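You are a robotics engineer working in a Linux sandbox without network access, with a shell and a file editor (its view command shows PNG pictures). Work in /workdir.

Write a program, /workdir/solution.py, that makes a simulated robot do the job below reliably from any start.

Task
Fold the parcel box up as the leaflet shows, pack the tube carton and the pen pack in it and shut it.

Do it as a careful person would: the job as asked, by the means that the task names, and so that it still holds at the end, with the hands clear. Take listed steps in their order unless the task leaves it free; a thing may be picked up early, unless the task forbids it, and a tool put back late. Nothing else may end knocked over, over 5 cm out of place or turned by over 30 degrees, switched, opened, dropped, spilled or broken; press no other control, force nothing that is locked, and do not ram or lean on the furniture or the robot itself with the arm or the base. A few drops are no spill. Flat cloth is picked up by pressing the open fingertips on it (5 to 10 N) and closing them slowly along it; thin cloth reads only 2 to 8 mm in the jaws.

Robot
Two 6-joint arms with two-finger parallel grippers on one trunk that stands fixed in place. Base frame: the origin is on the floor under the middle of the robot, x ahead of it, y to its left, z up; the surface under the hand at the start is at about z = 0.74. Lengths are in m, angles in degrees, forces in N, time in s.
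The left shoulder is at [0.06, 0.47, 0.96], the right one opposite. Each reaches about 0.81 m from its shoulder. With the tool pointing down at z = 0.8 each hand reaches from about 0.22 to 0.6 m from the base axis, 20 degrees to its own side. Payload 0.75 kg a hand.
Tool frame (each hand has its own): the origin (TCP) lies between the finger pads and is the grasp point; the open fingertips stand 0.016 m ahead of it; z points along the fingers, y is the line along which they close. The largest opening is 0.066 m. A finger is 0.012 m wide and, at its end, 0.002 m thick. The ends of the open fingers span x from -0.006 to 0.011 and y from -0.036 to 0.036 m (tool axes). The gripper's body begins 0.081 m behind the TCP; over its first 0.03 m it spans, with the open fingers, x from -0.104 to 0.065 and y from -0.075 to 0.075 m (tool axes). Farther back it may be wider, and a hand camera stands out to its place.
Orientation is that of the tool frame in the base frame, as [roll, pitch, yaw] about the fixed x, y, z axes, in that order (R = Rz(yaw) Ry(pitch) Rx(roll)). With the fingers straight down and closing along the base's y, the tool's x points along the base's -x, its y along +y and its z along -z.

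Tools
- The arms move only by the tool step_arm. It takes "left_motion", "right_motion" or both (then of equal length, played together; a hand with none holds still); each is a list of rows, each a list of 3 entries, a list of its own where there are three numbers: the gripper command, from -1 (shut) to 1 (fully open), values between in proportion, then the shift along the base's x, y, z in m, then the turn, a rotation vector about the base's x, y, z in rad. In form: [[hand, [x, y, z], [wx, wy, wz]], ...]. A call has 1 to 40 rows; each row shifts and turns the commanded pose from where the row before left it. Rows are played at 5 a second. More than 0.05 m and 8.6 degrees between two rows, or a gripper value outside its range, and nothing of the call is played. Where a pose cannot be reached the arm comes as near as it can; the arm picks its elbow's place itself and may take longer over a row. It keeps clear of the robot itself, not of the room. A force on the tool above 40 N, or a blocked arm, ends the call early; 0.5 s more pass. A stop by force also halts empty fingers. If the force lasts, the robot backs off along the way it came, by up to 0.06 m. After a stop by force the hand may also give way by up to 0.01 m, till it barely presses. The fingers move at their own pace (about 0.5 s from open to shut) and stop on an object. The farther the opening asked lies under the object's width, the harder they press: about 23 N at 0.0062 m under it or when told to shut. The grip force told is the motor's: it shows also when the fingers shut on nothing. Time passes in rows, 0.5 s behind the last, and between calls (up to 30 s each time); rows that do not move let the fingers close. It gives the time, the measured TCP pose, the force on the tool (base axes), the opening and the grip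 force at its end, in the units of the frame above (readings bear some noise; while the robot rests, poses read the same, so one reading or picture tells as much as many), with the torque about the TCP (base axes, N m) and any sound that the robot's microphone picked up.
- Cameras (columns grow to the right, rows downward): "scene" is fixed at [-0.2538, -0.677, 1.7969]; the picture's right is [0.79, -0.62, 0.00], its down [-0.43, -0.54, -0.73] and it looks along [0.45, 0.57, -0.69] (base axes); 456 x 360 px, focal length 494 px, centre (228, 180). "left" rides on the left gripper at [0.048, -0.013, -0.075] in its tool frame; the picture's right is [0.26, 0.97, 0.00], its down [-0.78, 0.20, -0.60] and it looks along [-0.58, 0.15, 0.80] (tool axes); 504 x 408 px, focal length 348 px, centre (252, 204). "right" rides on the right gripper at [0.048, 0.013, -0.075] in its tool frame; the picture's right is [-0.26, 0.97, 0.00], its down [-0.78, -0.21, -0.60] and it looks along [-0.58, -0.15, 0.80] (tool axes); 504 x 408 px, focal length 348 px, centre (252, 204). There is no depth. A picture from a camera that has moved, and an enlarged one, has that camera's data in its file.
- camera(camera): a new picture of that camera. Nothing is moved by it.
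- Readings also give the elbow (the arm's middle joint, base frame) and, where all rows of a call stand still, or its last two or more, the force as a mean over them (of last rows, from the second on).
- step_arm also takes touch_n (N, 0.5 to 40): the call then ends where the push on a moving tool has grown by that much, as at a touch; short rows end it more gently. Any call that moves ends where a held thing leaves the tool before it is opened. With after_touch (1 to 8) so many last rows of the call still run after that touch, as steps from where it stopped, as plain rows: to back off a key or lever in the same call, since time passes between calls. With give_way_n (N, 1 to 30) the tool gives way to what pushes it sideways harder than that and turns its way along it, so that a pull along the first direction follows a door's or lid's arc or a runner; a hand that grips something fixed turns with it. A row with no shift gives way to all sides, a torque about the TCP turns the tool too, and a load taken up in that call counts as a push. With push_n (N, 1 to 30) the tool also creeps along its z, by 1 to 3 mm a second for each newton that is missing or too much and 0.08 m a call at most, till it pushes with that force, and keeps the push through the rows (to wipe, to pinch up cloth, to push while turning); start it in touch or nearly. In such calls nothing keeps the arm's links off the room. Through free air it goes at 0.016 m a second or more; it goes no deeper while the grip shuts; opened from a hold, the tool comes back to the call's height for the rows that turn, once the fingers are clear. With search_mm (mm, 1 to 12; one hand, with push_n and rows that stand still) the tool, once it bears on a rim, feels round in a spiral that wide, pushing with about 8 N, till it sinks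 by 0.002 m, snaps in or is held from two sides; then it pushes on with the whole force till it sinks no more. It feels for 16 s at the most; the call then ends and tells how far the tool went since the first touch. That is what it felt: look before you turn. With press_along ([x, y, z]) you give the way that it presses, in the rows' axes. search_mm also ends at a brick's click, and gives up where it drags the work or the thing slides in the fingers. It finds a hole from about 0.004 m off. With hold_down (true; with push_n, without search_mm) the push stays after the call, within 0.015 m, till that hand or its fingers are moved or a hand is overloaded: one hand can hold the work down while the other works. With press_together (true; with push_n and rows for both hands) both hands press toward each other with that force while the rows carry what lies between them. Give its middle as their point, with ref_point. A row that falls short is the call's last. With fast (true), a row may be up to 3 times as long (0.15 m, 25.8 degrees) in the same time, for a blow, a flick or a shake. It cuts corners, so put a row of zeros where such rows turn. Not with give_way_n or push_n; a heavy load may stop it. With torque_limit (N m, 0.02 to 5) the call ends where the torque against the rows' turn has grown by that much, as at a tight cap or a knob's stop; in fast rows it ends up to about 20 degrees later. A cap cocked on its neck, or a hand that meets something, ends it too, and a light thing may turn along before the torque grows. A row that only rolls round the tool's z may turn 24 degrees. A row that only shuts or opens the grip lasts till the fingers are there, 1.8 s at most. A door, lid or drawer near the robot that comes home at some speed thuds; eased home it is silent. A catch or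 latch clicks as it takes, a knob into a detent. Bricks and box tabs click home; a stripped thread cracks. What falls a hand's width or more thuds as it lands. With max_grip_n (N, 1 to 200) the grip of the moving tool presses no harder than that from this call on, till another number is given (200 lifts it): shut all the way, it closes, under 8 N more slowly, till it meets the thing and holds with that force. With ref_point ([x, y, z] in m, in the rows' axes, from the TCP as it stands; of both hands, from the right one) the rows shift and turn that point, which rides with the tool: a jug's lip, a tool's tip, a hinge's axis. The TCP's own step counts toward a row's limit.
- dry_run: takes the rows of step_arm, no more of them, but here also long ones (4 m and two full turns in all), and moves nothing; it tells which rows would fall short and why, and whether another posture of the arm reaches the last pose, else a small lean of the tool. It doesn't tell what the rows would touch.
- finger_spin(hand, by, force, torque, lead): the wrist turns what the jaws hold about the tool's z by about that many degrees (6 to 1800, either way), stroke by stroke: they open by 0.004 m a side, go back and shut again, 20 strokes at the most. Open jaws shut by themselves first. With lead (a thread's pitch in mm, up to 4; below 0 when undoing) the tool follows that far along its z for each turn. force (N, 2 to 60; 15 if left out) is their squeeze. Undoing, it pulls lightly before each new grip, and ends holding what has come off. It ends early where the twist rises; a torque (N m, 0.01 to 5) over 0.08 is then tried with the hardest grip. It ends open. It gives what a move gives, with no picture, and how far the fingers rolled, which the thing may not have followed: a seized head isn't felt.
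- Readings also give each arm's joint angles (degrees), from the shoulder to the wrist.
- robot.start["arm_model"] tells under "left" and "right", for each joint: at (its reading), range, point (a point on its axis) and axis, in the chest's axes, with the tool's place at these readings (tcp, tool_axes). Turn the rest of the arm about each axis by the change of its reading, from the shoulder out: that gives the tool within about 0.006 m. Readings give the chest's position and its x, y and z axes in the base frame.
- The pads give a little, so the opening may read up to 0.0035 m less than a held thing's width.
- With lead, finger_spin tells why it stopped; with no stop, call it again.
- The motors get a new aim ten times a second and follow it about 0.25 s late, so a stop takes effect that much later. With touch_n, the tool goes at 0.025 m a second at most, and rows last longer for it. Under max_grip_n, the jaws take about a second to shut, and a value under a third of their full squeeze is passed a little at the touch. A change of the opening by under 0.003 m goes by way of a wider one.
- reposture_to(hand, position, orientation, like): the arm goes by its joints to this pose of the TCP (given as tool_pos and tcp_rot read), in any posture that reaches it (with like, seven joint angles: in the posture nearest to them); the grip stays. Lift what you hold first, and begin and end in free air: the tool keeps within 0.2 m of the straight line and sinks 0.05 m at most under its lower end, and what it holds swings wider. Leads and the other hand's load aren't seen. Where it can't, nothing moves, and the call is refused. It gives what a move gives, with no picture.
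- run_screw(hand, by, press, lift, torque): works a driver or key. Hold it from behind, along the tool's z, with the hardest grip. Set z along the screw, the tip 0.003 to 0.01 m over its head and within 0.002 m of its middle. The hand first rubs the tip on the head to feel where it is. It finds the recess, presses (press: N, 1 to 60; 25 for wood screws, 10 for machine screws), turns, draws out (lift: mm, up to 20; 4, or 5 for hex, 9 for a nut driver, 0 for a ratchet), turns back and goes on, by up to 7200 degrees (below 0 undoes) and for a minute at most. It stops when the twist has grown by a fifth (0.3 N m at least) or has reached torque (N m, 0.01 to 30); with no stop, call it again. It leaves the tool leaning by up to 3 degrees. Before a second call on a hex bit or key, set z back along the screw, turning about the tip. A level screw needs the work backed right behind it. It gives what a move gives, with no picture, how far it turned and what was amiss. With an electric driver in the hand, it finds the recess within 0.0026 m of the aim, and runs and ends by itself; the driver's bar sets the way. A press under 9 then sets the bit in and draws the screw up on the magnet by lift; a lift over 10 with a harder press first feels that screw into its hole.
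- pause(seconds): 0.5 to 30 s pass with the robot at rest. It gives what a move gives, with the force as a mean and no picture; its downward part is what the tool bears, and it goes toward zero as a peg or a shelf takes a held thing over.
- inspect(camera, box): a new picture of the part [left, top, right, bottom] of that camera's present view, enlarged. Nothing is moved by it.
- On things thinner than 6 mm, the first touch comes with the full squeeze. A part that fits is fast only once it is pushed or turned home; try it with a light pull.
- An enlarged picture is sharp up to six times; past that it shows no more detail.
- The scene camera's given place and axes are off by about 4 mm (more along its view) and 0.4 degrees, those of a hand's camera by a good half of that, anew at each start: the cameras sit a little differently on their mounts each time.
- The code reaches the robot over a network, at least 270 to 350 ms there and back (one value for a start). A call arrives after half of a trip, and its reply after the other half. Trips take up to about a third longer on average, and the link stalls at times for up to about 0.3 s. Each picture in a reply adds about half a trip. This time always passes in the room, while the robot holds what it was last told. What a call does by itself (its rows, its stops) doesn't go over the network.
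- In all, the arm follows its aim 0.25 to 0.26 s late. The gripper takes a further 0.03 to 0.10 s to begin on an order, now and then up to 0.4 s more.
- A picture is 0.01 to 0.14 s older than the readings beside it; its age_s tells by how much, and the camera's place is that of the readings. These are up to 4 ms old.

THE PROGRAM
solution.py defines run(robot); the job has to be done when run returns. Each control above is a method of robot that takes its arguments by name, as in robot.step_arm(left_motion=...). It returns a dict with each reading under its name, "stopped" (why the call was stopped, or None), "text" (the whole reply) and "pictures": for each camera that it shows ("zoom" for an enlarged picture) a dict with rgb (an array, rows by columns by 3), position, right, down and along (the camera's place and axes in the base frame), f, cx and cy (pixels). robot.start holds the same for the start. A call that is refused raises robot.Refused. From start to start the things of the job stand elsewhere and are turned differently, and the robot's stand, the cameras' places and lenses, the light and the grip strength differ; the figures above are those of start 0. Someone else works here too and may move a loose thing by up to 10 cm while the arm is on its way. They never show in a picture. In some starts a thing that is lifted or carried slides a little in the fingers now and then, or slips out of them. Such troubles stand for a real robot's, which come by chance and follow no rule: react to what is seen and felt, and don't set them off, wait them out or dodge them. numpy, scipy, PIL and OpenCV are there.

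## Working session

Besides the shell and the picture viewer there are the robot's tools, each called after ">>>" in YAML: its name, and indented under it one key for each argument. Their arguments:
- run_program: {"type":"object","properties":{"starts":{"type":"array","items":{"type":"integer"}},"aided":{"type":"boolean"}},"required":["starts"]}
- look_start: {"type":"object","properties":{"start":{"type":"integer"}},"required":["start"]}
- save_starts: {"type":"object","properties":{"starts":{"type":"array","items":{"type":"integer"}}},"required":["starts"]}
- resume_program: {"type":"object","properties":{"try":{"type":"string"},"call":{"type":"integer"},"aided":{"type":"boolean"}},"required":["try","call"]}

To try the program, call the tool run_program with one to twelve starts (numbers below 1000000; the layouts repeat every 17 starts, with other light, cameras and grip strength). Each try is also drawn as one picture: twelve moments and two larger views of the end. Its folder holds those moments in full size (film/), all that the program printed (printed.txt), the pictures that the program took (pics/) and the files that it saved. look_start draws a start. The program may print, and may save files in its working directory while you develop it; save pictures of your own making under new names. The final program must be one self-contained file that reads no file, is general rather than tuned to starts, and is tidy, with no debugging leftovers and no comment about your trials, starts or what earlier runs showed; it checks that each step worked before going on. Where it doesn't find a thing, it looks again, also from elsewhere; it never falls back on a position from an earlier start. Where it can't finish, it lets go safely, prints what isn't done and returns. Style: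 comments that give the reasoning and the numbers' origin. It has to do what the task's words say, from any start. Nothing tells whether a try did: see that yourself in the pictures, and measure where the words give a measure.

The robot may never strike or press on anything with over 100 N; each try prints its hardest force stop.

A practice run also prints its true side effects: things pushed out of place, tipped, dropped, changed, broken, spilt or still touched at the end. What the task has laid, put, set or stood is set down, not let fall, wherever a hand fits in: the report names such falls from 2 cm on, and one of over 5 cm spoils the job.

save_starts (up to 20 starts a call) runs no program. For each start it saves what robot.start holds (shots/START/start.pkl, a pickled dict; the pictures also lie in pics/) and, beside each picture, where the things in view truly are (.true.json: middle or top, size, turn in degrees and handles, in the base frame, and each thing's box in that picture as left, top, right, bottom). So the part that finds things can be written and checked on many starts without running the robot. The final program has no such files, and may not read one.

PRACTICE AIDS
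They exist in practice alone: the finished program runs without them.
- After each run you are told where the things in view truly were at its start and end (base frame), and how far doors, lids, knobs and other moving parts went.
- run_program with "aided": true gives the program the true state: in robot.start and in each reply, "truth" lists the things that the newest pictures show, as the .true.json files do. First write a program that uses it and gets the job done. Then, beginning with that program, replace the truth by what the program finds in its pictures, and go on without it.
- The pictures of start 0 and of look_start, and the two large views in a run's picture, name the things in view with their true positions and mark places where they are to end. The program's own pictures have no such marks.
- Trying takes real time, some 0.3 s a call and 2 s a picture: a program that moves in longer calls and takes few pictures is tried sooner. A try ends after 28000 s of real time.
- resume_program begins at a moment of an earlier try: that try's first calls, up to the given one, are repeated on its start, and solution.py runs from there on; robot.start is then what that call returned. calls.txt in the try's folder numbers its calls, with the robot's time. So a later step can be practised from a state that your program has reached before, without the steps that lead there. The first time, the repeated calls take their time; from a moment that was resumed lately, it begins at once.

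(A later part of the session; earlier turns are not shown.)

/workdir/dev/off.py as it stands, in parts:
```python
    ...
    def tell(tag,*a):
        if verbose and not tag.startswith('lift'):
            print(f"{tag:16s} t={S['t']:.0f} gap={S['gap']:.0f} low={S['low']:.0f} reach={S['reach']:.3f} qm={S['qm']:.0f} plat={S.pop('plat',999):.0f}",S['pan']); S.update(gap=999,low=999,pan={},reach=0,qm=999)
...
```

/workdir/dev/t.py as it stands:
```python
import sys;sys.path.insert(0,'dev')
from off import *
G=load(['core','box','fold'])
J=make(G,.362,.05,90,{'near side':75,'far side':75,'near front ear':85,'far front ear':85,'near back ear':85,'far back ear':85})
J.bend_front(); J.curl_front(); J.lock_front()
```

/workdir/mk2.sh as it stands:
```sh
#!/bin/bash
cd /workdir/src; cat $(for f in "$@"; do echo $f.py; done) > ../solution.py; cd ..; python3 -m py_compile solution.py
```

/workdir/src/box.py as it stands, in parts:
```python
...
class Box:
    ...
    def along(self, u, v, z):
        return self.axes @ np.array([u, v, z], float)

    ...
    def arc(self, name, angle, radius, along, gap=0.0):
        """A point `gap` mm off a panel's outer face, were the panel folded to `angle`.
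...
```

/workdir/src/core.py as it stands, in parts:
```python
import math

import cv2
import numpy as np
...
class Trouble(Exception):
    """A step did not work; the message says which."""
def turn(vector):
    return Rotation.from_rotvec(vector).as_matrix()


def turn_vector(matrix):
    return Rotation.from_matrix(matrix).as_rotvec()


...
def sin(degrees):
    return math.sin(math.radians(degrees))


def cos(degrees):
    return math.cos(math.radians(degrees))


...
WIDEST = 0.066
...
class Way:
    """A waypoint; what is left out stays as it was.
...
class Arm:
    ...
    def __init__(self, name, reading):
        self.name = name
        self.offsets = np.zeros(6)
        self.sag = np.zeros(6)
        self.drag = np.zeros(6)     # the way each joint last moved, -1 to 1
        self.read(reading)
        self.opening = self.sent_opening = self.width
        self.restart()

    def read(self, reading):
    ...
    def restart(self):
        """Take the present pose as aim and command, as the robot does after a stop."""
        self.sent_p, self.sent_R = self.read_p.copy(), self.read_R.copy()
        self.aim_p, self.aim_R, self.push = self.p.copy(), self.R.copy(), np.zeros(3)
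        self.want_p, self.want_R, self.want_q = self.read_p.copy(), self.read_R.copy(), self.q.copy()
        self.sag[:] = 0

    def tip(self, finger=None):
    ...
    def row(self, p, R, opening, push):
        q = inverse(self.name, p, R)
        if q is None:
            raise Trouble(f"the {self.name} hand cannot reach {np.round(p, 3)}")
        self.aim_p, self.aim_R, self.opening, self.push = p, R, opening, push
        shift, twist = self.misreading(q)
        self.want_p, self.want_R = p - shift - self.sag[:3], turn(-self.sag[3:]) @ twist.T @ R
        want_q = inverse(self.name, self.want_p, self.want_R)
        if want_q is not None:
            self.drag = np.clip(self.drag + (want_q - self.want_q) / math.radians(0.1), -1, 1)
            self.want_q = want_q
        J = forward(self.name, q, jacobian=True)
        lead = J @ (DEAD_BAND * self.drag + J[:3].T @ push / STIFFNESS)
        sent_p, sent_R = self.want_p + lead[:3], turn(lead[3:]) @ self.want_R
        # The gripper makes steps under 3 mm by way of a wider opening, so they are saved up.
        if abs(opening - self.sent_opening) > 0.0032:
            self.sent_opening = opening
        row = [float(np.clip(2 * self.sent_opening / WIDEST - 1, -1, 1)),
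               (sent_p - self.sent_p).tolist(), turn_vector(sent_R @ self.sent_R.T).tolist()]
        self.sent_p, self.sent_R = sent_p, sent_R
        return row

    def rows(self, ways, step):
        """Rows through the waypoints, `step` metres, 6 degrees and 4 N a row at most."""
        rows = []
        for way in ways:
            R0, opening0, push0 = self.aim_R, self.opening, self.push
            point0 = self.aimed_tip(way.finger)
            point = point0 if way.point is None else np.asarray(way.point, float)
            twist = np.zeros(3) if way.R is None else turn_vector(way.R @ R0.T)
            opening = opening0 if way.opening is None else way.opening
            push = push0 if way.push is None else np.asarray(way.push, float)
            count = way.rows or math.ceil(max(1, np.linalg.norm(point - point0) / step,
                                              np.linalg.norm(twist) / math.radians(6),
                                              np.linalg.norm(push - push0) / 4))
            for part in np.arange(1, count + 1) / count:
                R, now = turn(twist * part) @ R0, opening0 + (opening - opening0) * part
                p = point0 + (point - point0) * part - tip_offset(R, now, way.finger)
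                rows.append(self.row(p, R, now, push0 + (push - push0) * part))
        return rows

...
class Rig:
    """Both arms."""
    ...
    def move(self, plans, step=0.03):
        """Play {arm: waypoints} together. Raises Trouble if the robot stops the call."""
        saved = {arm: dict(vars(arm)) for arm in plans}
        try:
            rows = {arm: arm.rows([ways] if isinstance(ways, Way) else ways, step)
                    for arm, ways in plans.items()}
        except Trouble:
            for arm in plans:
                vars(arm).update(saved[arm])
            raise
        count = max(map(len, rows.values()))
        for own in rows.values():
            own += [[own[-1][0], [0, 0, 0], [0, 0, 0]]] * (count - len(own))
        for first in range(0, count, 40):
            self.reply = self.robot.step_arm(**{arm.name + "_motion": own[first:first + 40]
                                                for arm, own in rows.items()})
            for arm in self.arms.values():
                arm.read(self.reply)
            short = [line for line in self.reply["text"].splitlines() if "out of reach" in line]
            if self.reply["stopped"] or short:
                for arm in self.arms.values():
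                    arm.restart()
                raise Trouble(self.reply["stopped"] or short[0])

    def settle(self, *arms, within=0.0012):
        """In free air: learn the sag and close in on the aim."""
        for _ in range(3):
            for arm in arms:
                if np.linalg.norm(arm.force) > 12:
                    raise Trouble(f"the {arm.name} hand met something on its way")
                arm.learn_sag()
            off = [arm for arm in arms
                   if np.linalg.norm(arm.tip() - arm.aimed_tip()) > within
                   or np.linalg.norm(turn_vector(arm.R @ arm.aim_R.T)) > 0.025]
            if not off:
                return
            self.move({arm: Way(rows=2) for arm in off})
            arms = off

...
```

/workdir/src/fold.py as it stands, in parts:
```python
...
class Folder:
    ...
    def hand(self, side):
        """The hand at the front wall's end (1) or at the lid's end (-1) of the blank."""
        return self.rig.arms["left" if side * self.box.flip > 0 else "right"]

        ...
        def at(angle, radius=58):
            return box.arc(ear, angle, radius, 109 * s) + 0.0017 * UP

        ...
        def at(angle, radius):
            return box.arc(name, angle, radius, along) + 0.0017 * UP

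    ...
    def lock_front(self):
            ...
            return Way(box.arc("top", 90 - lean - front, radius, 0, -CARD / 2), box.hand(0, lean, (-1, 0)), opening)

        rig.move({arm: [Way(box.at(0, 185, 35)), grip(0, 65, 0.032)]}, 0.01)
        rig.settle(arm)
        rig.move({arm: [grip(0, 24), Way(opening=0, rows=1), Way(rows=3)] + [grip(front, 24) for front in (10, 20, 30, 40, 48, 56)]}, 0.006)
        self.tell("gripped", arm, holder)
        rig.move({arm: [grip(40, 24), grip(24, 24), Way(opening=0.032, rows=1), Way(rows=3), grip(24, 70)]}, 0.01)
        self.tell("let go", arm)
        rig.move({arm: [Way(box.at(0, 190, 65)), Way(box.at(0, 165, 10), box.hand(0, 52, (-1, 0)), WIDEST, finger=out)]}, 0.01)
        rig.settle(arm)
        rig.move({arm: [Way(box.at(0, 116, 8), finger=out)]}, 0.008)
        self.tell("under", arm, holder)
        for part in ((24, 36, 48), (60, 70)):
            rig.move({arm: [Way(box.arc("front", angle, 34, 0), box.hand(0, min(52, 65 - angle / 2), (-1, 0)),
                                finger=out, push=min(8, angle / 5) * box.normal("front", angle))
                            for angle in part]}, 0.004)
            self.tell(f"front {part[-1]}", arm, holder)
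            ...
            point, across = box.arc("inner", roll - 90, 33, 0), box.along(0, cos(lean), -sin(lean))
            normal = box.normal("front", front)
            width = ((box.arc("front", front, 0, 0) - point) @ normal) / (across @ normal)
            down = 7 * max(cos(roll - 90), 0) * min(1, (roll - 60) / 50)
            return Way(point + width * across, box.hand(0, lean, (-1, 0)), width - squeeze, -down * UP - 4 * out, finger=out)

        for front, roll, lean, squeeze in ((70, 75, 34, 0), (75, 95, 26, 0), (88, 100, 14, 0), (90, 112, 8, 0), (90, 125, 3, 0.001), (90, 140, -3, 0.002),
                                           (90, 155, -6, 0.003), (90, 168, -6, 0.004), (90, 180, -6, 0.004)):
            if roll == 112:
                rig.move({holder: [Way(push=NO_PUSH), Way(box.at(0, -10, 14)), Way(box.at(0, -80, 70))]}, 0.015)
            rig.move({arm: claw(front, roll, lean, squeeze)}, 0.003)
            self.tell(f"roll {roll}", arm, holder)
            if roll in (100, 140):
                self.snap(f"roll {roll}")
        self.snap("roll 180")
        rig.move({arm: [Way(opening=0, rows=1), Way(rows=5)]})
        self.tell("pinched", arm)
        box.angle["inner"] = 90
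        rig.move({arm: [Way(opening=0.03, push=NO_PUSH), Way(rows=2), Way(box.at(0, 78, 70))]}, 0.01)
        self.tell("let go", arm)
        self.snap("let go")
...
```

```bash
cd /workdir
python3 - <<'E'
s=open('/workdir/src/core.py').read()
a=s.index("        sent_p, sent_R = self.want_p + lead"); b=s.index("    def rows(self, ways, step)")
s=s[:a]+'''        # The gripper makes steps under 3 mm by way of a wider opening, so they are saved up.
        grip = opening if abs(opening - self.command[0]) > 0.0032 or opening == 0 else self.command[0]
        self.command = (grip, self.want_p + lead[:3], turn(lead[3:]) @ self.want_R)
        return self.command

    def send(self, command):
        """The row of step_arm that takes the robot's commanded pose on to `command`."""
        grip, p, R = command
        row = [float(np.clip(2 * grip / WIDEST - 1, -1, 1)),
               (p - self.sent_p).tolist(), turn_vector(R @ self.sent_R.T).tolist()]
        self.sent_p, self.sent_R = p, R
        return row

'''+s[b:]
s=s.replace("self.opening = self.sent_opening = self.width\n","self.opening = self.width\n")
s=s.replace("        self.sag[:] = 0\n","        self.command = (self.opening, self.sent_p, self.sent_R)\n        self.sag = np.zeros(6)\n")
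s=s.replace('''"""Rows through the waypoints,''','''"""Commands through the waypoints,''')
a=s.index("        count = max(map(len, rows.values()))"); b=s.index("    def settle(self")
s=s[:a]+'''        count, done = max(map(len, rows.values())), 0
        while done < count:
            part = range(done, min(done + 40, count))
            self.reply = self.robot.step_arm(**{
                arm.name + "_motion": [arm.send(own[min(i, len(own) - 1)]) for i in part]
                for arm, own in rows.items()})
            done = part.stop
            for arm in self.arms.values():
                arm.read(self.reply)
            short = [line for line in self.reply["text"].splitlines() if "out of reach" in line]
            why = self.reply["stopped"] or (short[0] if short else "")
            if "held thing left" in why:
                # Card that slides out from between two pushing fingers counts as
                # lost. Both hands then rest where they are: go on from there.
                row = re.search(r"row (\\d+)", why)
                done = part.start + int(row[1]) if row else done
                count = max(count, done + 2)
                for arm in self.arms.values():
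                    arm.sent_p, arm.sent_R = arm.read_p, arm.read_R
                    rows.setdefault(arm, [arm.command])
            elif why:
                for arm in self.arms.values():
                    arm.restart()
                raise Trouble(why)

'''+s[b:]
s=s.replace("import math\n","import math\nimport re\n")
open('/workdir/src/core.py','w').write(s)

s=open('/workdir/src/fold.py').read()
a=s.index("        rig.move({arm: [Way(box.at(0, 190, 65))"); b=s.index("            if roll == 112:")
s=s[:a]+'''        box.angle["front"] = 18
        start = box.arc("top", hook, 36, 0, 14)
        rig.move({arm: [Way(box.at(0, 185, 75)), Way(box.at(0, 175, 60), box.hand(0, 55, (-1, 0)), 0.05, finger=-out), Way(start, finger=-out)]}, 0.01)
        rig.settle(arm)

        def hooked(front, roll):
            box.angle["front"], box.angle["top"] = front, min(roll - 6, 95)
            return box.arc("inner", roll - box.angle["top"], 31, 0)

        rig.move({arm: [Way(hooked(front, roll), finger=-out, push=push * box.normal("inner", box.angle["inner"]))
                        for front, roll, push in ((20, 58, 0), (32, 78, 4), (45, 100, 7))]}, 0.004)
        self.tell("hooked", arm, holder)

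        def claw(front, roll, lean, squeeze):
            point, across = hooked(front, roll), box.along(0, cos(lean), -sin(lean))
            normal = box.normal("front", front)
            width = ((box.arc("front", front, 0, 0) - point) @ normal) / (across @ normal)
            push = 7 * box.normal("inner", roll - box.angle["top"]) + np.interp(roll, [100, 180], [3, 11]) * normal
            return Way(point + width * across, box.hand(0, lean, (-1, 0)), width - squeeze, push, finger=out)

        for front, roll, lean, squeeze in ((50, 100, 56, 0), (62, 100, 46, 0), (75, 100, 33, 0), (88, 100, 20, 0), (90, 112, 10, 0), (90, 125, 3, 0.001), (90, 140, -3, 0.002),
                                           (90, 155, -6, 0.003), (90, 168, -6, 0.004), (90, 180, -6, 0.004)):
'''+s[b:]
s=s.replace('''self.tell(f"roll {roll}", arm, holder)
            if roll in (100, 140):''','''self.tell(f"roll {roll}", arm)
            if front == 88 or roll == 140:''')
open('/workdir/src/fold.py','w').write(s)
s=open('/workdir/dev/off.py').read()
open('/workdir/dev/off.py','w').write(s)
E
./mk2.sh core box fold dev x1; python3 dev/t.py | cut -c1-150 | tail -16
```

```text
rest             t=38 gap=21 low=24 reach=0.337 qm=39 plat=116 {}
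gripped          t=52 gap=39 low=24 reach=0.577 qm=2 plat=116 {'L inner': (0, 16)}
let go           t=56 gap=49 low=24 reach=0.435 qm=40 plat=116 {'L inner': (0, 0)}
hooked           t=64 gap=97 low=13 reach=0.380 qm=33 plat=116 {'L inner': (0, 0)}
roll 100         t=66 gap=92 low=24 reach=0.343 qm=34 plat=116 {'L inner': (0, 0), 'L front': (0, 0), 'L top': (6, 12)}
roll 100         t=68 gap=81 low=24 reach=0.355 qm=36 plat=116 {'L front': (0, 0), 'L inner': (0, 0)}
roll 100         t=69 gap=68 low=24 reach=0.379 qm=39 plat=116 {'L front': (0, 0), 'L inner': (0, 0)}
roll 100         t=70 gap=39 low=24 reach=0.413 qm=38 plat=116 {'L front': (0, 0), 'L inner': (0, 0)}
roll 112         t=75 gap=39 low=24 reach=0.481 qm=20 plat=116 {'L front': (0, 0), 'L inner': (0, 8), 'L top': (5, 16)}
roll 125         t=76 gap=85 low=87 reach=0.457 qm=33 plat=119 {'L front': (0, 0), 'L top': (3, 16), 'L inner': (0, 12)}
roll 140         t=77 gap=75 low=86 reach=0.472 qm=30 plat=118 {'L front': (0, 0), 'L top': (2, 20), 'L inner': (0, 20)}
roll 155         t=79 gap=72 low=80 reach=0.477 qm=29 plat=117 {'L front': (0, 0), 'L top': (1, 24), 'L inner': (0, 24)}
roll 168         t=80 gap=73 low=77 reach=0.476 qm=29 plat=116 {'L front': (0, 0), 'L top': (0, 28), 'L inner': (0, 28)}
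roll 180         t=81 gap=77 low=76 reach=0.472 qm=29 plat=116 {'L front': (0, 0), 'L top': (1, 32), 'L inner': (0, 32)}
pinched          t=83 gap=77 low=77 reach=0.472 qm=29 plat=116 {'L front': (0, 0), 'L top': (0, 32), 'L inner': (0, 32)}
let go           t=86 gap=74 low=75 reach=0.478 qm=29 plat=116 {}
```

```bash
cd /workdir; ls; wc -l src/*.py
```

```text
__pycache__
cal8.pkl
dev
m.png
m_scene.png
mk.sh
mk2.sh
pics
runs
shots
solution.py
src
start0
  109 src/box.py
  327 src/core.py
   64 src/dev.py
  309 src/fold.py
    6 src/x1.py
  815 total
```

```bash
cd /workdir; cat src/core.py src/box.py
```

```text
import math
import re

import cv2
import numpy as np
from scipy.spatial.transform import Rotation

TABLE = 0.74
UP = np.array([0.0, 0.0, 1.0])


class Trouble(Exception):
    """A step did not work; the message says which."""


def turn(vector):
    return Rotation.from_rotvec(vector).as_matrix()


def turn_vector(matrix):
    return Rotation.from_matrix(matrix).as_rotvec()


def unit(vector):
    return np.asarray(vector, float) / np.linalg.norm(vector)


def sin(degrees):
    return math.sin(math.radians(degrees))


def cos(degrees):
    return math.cos(math.radians(degrees))


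def tool_axes(along, side):
    """The tool's orientation: fingers along `along`, camera toward `side`."""
    z = unit(along)
    x = unit(side - z * np.dot(side, z))
    return np.stack([x, np.cross(z, x), z], 1)


# ---------------------------------------------------------------------------
# The arms
# ---------------------------------------------------------------------------

# Link lengths as in robot.start["arm_model"]. The upper arm has a 60 mm dog-leg.
UPPER_ARM, DOG_LEG, FOREARM, WRIST_TO_TCP = 0.30594, math.atan2(0.06, 0.3), 0.300, 0.1997
SHOULDER = {"left": np.array([0.06, 0.47, 0.96]), "right": np.array([0.06, -0.47, 0.96])}
JOINT_RANGE = np.radians([[-173, 173], [-102, 68], [4, 176], [-173, 173], [-103, 124], [-173, 173]])
WRIST_TO_TOOL = np.array([[0, 0, 1.0], [0, 1, 0], [-1, 0, 0]])
TIP = 0.016         # the fingertips stand this far ahead of the TCP
WIDEST = 0.066
# Measured on the arms: how far each joint trails its aim through friction, and
# its stiffness in N m/rad.
DEAD_BAND = np.radians([0.15, 0.7, 0.45, 0.2, 0.35, 0.3])
STIFFNESS = np.array([73.0, 200, 220, 60, 120, 20])


def rot_x(a):
    c, s = math.cos(a), math.sin(a)
    return np.array([[1, 0, 0], [0, c, -s], [0, s, c]])


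def rot_y(a):
    c, s = math.cos(a), math.sin(a)
    return np.array([[c, 0, s], [0, 1, 0], [-s, 0, c]])


def rot_z(a):
    c, s = math.cos(a), math.sin(a)
    return np.array([[c, -s, 0], [s, c, 0], [0, 0, 1]])


def forward(name, q, jacobian=False):
    """TCP position and orientation (and the Jacobian) for six joint angles."""
    waist = rot_z(q[0])
    elbow = SHOULDER[name] + waist @ rot_y(q[1] + DOG_LEG) @ [0, 0, UPPER_ARM]
    fore = waist @ rot_y(q[1] + q[2] - math.pi / 2)
    wrist = elbow + fore[:, 0] * FOREARM
    rolled = fore @ rot_x(q[3])
    R = rolled @ rot_y(q[4]) @ rot_x(q[5]) @ WRIST_TO_TOOL
    p = wrist + R[:, 2] * WRIST_TO_TCP
    if not jacobian:
        return p, R
    axes = np.array([UP, waist[:, 1], waist[:, 1], fore[:, 0], rolled[:, 1], R[:, 2]])
    pivots = np.array([SHOULDER[name], SHOULDER[name], elbow, wrist, wrist, wrist])
    return np.vstack([np.cross(axes, p - pivots).T, axes.T])


def inverse(name, p, R):
    """Joint angles for a TCP pose, elbow up and wrist bent down; None if out of range."""
    d = p - R[:, 2] * WRIST_TO_TCP - SHOULDER[name]
    out, reach = math.hypot(d[0], d[1]), np.linalg.norm(d)
    if not 0.15 < reach < UPPER_ARM + FOREARM - 0.002:
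        return None
    upper = math.atan2(out, d[2]) - math.acos(
        (UPPER_ARM ** 2 + reach ** 2 - FOREARM ** 2) / (2 * UPPER_ARM * reach))
    waist = math.atan2(d[1], d[0])
    pitch = math.atan2(UPPER_ARM * math.cos(upper) - d[2], out - UPPER_ARM * math.sin(upper))
    M = (rot_z(waist) @ rot_y(pitch)).T @ R @ WRIST_TO_TOOL.T
    q = np.array([waist, upper - DOG_LEG, pitch + math.pi / 2 - upper + DOG_LEG,
                  math.atan2(M[1, 0], -M[2, 0]), math.acos(np.clip(M[0, 0], -1, 1)),
                  math.atan2(M[0, 1], M[0, 2])])
    return q if ((JOINT_RANGE[:, 0] < q) & (q < JOINT_RANGE[:, 1])).all() else None


class Way:
    """A waypoint; what is left out stays as it was.

    `point` is where the middle between the fingertips goes or, with `finger`
    (a direction), the inner edge of the fingertip on that side. `push` is the
    force that the hand is to exert there.
    """

    def __init__(self, point=None, R=None, opening=None, push=None, finger=None, rows=None):
        self.point, self.R, self.opening = point, R, opening
        self.push, self.finger, self.rows = push, finger, rows


def tip_offset(R, opening, finger):
    """From the TCP to the fingertip that a Way names, in the base frame."""
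    side = 0 if finger is None else np.sign(R[:, 1] @ finger)
    return R @ [0, side * max(opening, 0) / 2, TIP]


class Arm:
    """One arm: turns wanted true poses and forces into rows for step_arm.

    Three things stand between command and fingertip. The joints read a little
    wrong (`offsets`, found with the hand camera). They sag (`sag`, learned
    whenever the hand rests in free air). And they trail and give like springs
    with friction, which is added to the command beforehand; that is also how
    the hand is made to push with a given force.
    """

    def __init__(self, name, reading):
        self.name = name
        self.offsets = np.zeros(6)
        self.sag = np.zeros(6)
        self.drag = np.zeros(6)     # the way each joint last moved, -1 to 1
        self.read(reading)
        self.opening = self.width
        self.restart()

    def read(self, reading):
        name = self.name
        self.read_p = np.array(reading[name + "_tool_pos"])
        self.read_R = Rotation.from_euler("xyz", reading[name + "_tcp_rot"], degrees=True).as_matrix()
        q = np.radians(reading[name + "_joint angles"])[[0, 1, 3, 4, 5, 6]]
        self.q = q * [-1, 1, 1, -1, 1, -1] if name == "left" else q     # the left arm reads mirrored
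        self.force = np.array(reading[name + "_ft_force"])
        self.width = reading[name + "_grip_width"]
        shift, twist = self.misreading(self.q)
        self.p, self.R = self.read_p + shift, twist @ self.read_R

    def misreading(self, q):
        p, R = forward(self.name, q)
        true_p, true_R = forward(self.name, q + self.offsets)
        return true_p - p, true_R @ R.T

    def restart(self):
        """Take the present pose as aim and command, as the robot does after a stop."""
        self.sent_p, self.sent_R = self.read_p.copy(), self.read_R.copy()
        self.aim_p, self.aim_R, self.push = self.p.copy(), self.R.copy(), np.zeros(3)
        self.want_p, self.want_R, self.want_q = self.read_p.copy(), self.read_R.copy(), self.q.copy()
        self.command = (self.opening, self.sent_p, self.sent_R)
        self.sag = np.zeros(6)

    def tip(self, finger=None):
        return self.p + tip_offset(self.R, self.width, finger)

    def aimed_tip(self, finger=None):
        return self.aim_p + tip_offset(self.aim_R, self.opening, finger)

    def row(self, p, R, opening, push):
        q = inverse(self.name, p, R)
        if q is None:
            raise Trouble(f"the {self.name} hand cannot reach {np.round(p, 3)}")
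        self.aim_p, self.aim_R, self.opening, self.push = p, R, opening, push
        shift, twist = self.misreading(q)
        self.want_p, self.want_R = p - shift - self.sag[:3], turn(-self.sag[3:]) @ twist.T @ R
        want_q = inverse(self.name, self.want_p, self.want_R)
        if want_q is not None:
            self.drag = np.clip(self.drag + (want_q - self.want_q) / math.radians(0.1), -1, 1)
            self.want_q = want_q
        J = forward(self.name, q, jacobian=True)
        lead = J @ (DEAD_BAND * self.drag + J[:3].T @ push / STIFFNESS)
        # The gripper makes steps under 3 mm by way of a wider opening, so they are saved up.
        grip = opening if abs(opening - self.command[0]) > 0.0032 or opening == 0 else self.command[0]
        self.command = (grip, self.want_p + lead[:3], turn(lead[3:]) @ self.want_R)
        return self.command

    def send(self, command):
        """The row of step_arm that takes the robot's commanded pose on to `command`."""
        grip, p, R = command
        row = [float(np.clip(2 * grip / WIDEST - 1, -1, 1)),
               (p - self.sent_p).tolist(), turn_vector(R @ self.sent_R.T).tolist()]
        self.sent_p, self.sent_R = p, R
        return row

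    def rows(self, ways, step):
        """Commands through the waypoints, `step` metres, 6 degrees and 4 N a row at most."""
        rows = []
        for way in ways:
            R0, opening0, push0 = self.aim_R, self.opening, self.push
            point0 = self.aimed_tip(way.finger)
            point = point0 if way.point is None else np.asarray(way.point, float)
            twist = np.zeros(3) if way.R is None else turn_vector(way.R @ R0.T)
            opening = opening0 if way.opening is None else way.opening
            push = push0 if way.push is None else np.asarray(way.push, float)
            count = way.rows or math.ceil(max(1, np.linalg.norm(point - point0) / step,
                                              np.linalg.norm(twist) / math.radians(6),
                                              np.linalg.norm(push - push0) / 4))
            for part in np.arange(1, count + 1) / count:
                R, now = turn(twist * part) @ R0, opening0 + (opening - opening0) * part
                p = point0 + (point - point0) * part - tip_offset(R, now, way.finger)
                rows.append(self.row(p, R, now, push0 + (push - push0) * part))
        return rows

    def swing(self, way):
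        """Waypoints to `way` along a straight line in joint space, which keeps the wrist in range."""
        opening = self.opening if way.opening is None else way.opening
        goal = way.point - tip_offset(way.R, opening, way.finger)
        q0, q1 = inverse(self.name, self.aim_p, self.aim_R), inverse(self.name, goal, way.R)
        if q0 is None or q1 is None:
            raise Trouble(f"the {self.name} hand cannot reach {np.round(goal, 3)}")
        count = math.ceil(max(1, np.abs(q1 - q0).max() / 0.1))
        ways = []
        for part in np.arange(1, count + 1) / count:
            p, R = forward(self.name, q0 + (q1 - q0) * part)
            p[2] = max(p[2], min(self.aim_p[2], goal[2]))
            ways.append(Way(p + R[:, 2] * TIP, R, opening))
        return ways

    def learn_sag(self):
        self.sag = np.r_[self.read_p - self.want_p, turn_vector(self.read_R @ self.want_R.T)]


class Rig:
    """Both arms."""

    def __init__(self, robot):
        self.robot = robot
        self.arms = {name: Arm(name, robot.start) for name in SHOULDER}
        self.reply = robot.start

    def move(self, plans, step=0.03):
        """Play {arm: waypoints} together. Raises Trouble if the robot stops the call."""
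        saved = {arm: dict(vars(arm)) for arm in plans}
        try:
            rows = {arm: arm.rows([ways] if isinstance(ways, Way) else ways, step)
                    for arm, ways in plans.items()}
        except Trouble:
            for arm in plans:
                vars(arm).update(saved[arm])
            raise
        count, done = max(map(len, rows.values())), 0
        while done < count:
            part = range(done, min(done + 40, count))
            self.reply = self.robot.step_arm(**{
                arm.name + "_motion": [arm.send(own[min(i, len(own) - 1)]) for i in part]
                for arm, own in rows.items()})
            done = part.stop
            for arm in self.arms.values():
                arm.read(self.reply)
            short = [line for line in self.reply["text"].splitlines() if "out of reach" in line]
            why = self.reply["stopped"] or (short[0] if short else "")
            if "held thing left" in why:
                # Card that slides out from between two pushing fingers counts as
                # lost. Both hands then rest where they are: go on from there.
                row = re.search(r"row (\d+)", why)
                done = part.start + int(row[1]) if row else done
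                count = max(count, done + 2)
                for arm in self.arms.values():
                    arm.sent_p, arm.sent_R = arm.read_p, arm.read_R
                    rows.setdefault(arm, [arm.command])
            elif why:
                for arm in self.arms.values():
                    arm.restart()
                raise Trouble(why)

    def settle(self, *arms, within=0.0012):
        """In free air: learn the sag and close in on the aim."""
        for _ in range(3):
            for arm in arms:
                if np.linalg.norm(arm.force) > 12:
                    raise Trouble(f"the {arm.name} hand met something on its way")
                arm.learn_sag()
            off = [arm for arm in arms
                   if np.linalg.norm(arm.tip() - arm.aimed_tip()) > within
                   or np.linalg.norm(turn_vector(arm.R @ arm.aim_R.T)) > 0.025]
            if not off:
                return
            self.move({arm: Way(rows=2) for arm in off})
            arms = off

    def travel(self, plans, height, within=0.0012):
        """Take {arm: waypoint} up to `height` above the table, across and down to the waypoint."""
        moves = {}
        for arm, way in plans.items():
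            saved = dict(vars(arm))
            start = arm.aimed_tip()
            ways = [Way(push=np.zeros(3))] if arm.push.any() else []
            if start[2] < TABLE + height:
                ways.append(Way(np.r_[start[:2], TABLE + height]))
            try:
                arm.rows(ways, 0.03)
                above = np.r_[way.point[:2], max(way.point[2], TABLE + height)]
                ways += arm.swing(Way(above, way.R, way.opening, finger=way.finger))
            finally:
                vars(arm).update(saved)
            moves[arm] = ways + [Way(way.point, finger=way.finger)]
        self.move(moves)
        self.settle(*plans, within=within)

    def pause(self, seconds):
        self.reply = self.robot.pause(seconds=seconds)
        for arm in self.arms.values():
            arm.read(self.reply)

    def picture(self, camera, box=None):
        reply = (self.robot.camera(camera=camera) if box is None
                 else self.robot.inspect(camera=camera, box=[int(round(x)) for x in box]))
        return next(iter(reply["pictures"].values()))


# ---------------------------------------------------------------------------
# The box
# ---------------------------------------------------------------------------

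# The blank as measured in the cameras' pictures, in mm, in its own frame: the
# origin is on the table under the middle of the base, v points to the front
# wall and u to the side wall that is farther from the robot. Each panel has its
# parent, a point on its crease, the way it sticks out, and its outline.
CARD = 2.6


def _both(half):
    return half + [(-u, v) for u, v in reversed(half)]


PANELS = {
    "base": (None, None, None, _both([(91.3, 81.3), (91.3, -81.3)])),
    "front": ("base", (0, 81.3), (0, 1), _both([(92.8, 126.6), (92.8, 87), (91.3, 81.3)])),
    "top": ("front", (0, 126.6), (0, 1), _both([(88.5, 133.3), (88.7, 126.6)])),
    "inner": ("top", (0, 133.3), (0, 1), _both([(32, 176), (34, 179), (66, 179), (68, 176),
                                                (85.7, 176), (88.5, 133.3)])),
    "back": ("base", (0, -81.3), (0, -1), _both([(91.2, -81.3), (91.2, -127.5)])),
    "lid": ("back", (0, -127.5), (0, -1), _both([(86.8, -127.5), (86.8, -279.5)])),
    "flap": ("lid", (0, -279.5), (0, -1), _both([(81.8, -279.5), (70.3, -316)])),
}
SIDE_NAME = {1: "far", -1: "near"}
for _s, _name in SIDE_NAME.items():
    for _part, _parent, _crease, _out, _outline in (
            ("side", "base", (91.3, 0), (1, 0), [(91.3, 78.5), (136.2, 78.5), (136.2, -79), (91.3, -79)]),
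            ("front ear", _name + " side", (0, 78.5), (0, 1),
             [(94.5, 136.3), (124.3, 136.3), (134.5, 116.6), (134.5, 78.5), (94.5, 78.5)]),
            ("back ear", _name + " side", (0, -79), (0, -1),
             [(94.4, -79), (134.3, -79), (134.3, -111), (124.3, -130.7), (94.4, -130.7)]),
            ("wing", "lid", (86.8, 0), (1, 0),
             [(86.8, -133.5), (93.5, -135), (101.5, -140.5), (109, -148), (116.5, -159.5),
              (123.5, -173.7), (123.5, -258.7), (86.8, -272.6)])):
        PANELS[f"{_name} {_part}"] = (_parent, (_s * _crease[0], _crease[1]), (_s * _out[0], _out[1]),
                                      [(_s * u, v) for u, v in _outline][::_s])


class Box:
    """Where the blank lies and how far each crease is folded, in degrees."""

    def __init__(self, x, y, heading):
        self.place = np.array([x, y, heading], float)   # heading: direction of v, in rad
        self.angle = {name: 0.0 for name in PANELS}

    def copy(self):
        other = Box(*self.place)
        other.angle = dict(self.angle)
        return other

    @property
    def flip(self):
        """1 if the front wall points to the robot's left, else -1; the work is then mirrored."""
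        return 1 if math.sin(self.place[2]) > 0 else -1

    @property
    def axes(self):
        c, s = math.cos(self.place[2]), math.sin(self.place[2])
        return np.array([[s * self.flip, c, 0], [-c * self.flip, s, 0], [0, 0, 1]])

    def at(self, u, v, z):
        return np.r_[self.place[:2], TABLE] + self.axes @ [u, v, z] / 1000

    def along(self, u, v, z):
        return self.axes @ np.array([u, v, z], float)

    def local(self, point):
        return (point - np.r_[self.place[:2], TABLE]) @ self.axes * 1000

    def hand(self, lean_u, lean_v, camera):
        """Fingers down, the hand leaning toward +u and +v by so many degrees, its camera toward (u, v)."""
        up = self.along(math.tan(math.radians(lean_u)), math.tan(math.radians(lean_v)), 1)
        return tool_axes(-up, self.along(*camera, 0))

    def frame(self, name):
        """(R, t): a point X of the flat blank is now at R X + t, in the box's frame."""
        parent, crease, out, _ = PANELS[name]
        if parent is None:
            return np.eye(3), np.zeros(3)
        R0, t0 = self.frame(parent)
        pivot = np.array([*crease, CARD / 2])
        a = math.radians(self.angle[name])
        R = rot_x(a * out[1]) if out[1] else rot_y(-a * out[0])
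        return R0 @ R, R0 @ (pivot - R @ pivot) + t0

    def on(self, name, u, v, z=CARD / 2):
        """Where a point of the flat blank is now, in the base frame."""
        R, t = self.frame(name)
        return self.at(*(R @ [u, v, z] + t))

    def arc(self, name, angle, radius, along, gap=0.0):
        """A point `gap` mm off a panel's outer face, were the panel folded to `angle`.

        It lies `radius` from the crease, and at the flat blank's u or v = `along` on it.
        """
        parent, crease, out, _ = PANELS[name]
        R, t = self.frame(parent)
        pivot = np.array([along, crease[1], CARD / 2] if out[1] else [crease[0], along, CARD / 2])
        point = pivot + radius * (np.array([*out, 0]) * cos(angle) + UP * sin(angle))
        return self.at(*(R @ point + t)) - self.normal(name, angle) * (CARD / 2 + gap) / 1000

    def normal(self, name, angle):
        """The way to push a panel that stands at `angle` to fold it farther."""
        parent, _, out, _ = PANELS[name]
        return self.axes @ self.frame(parent)[0] @ (UP * cos(angle) - np.array([*out, 0]) * sin(angle))
```

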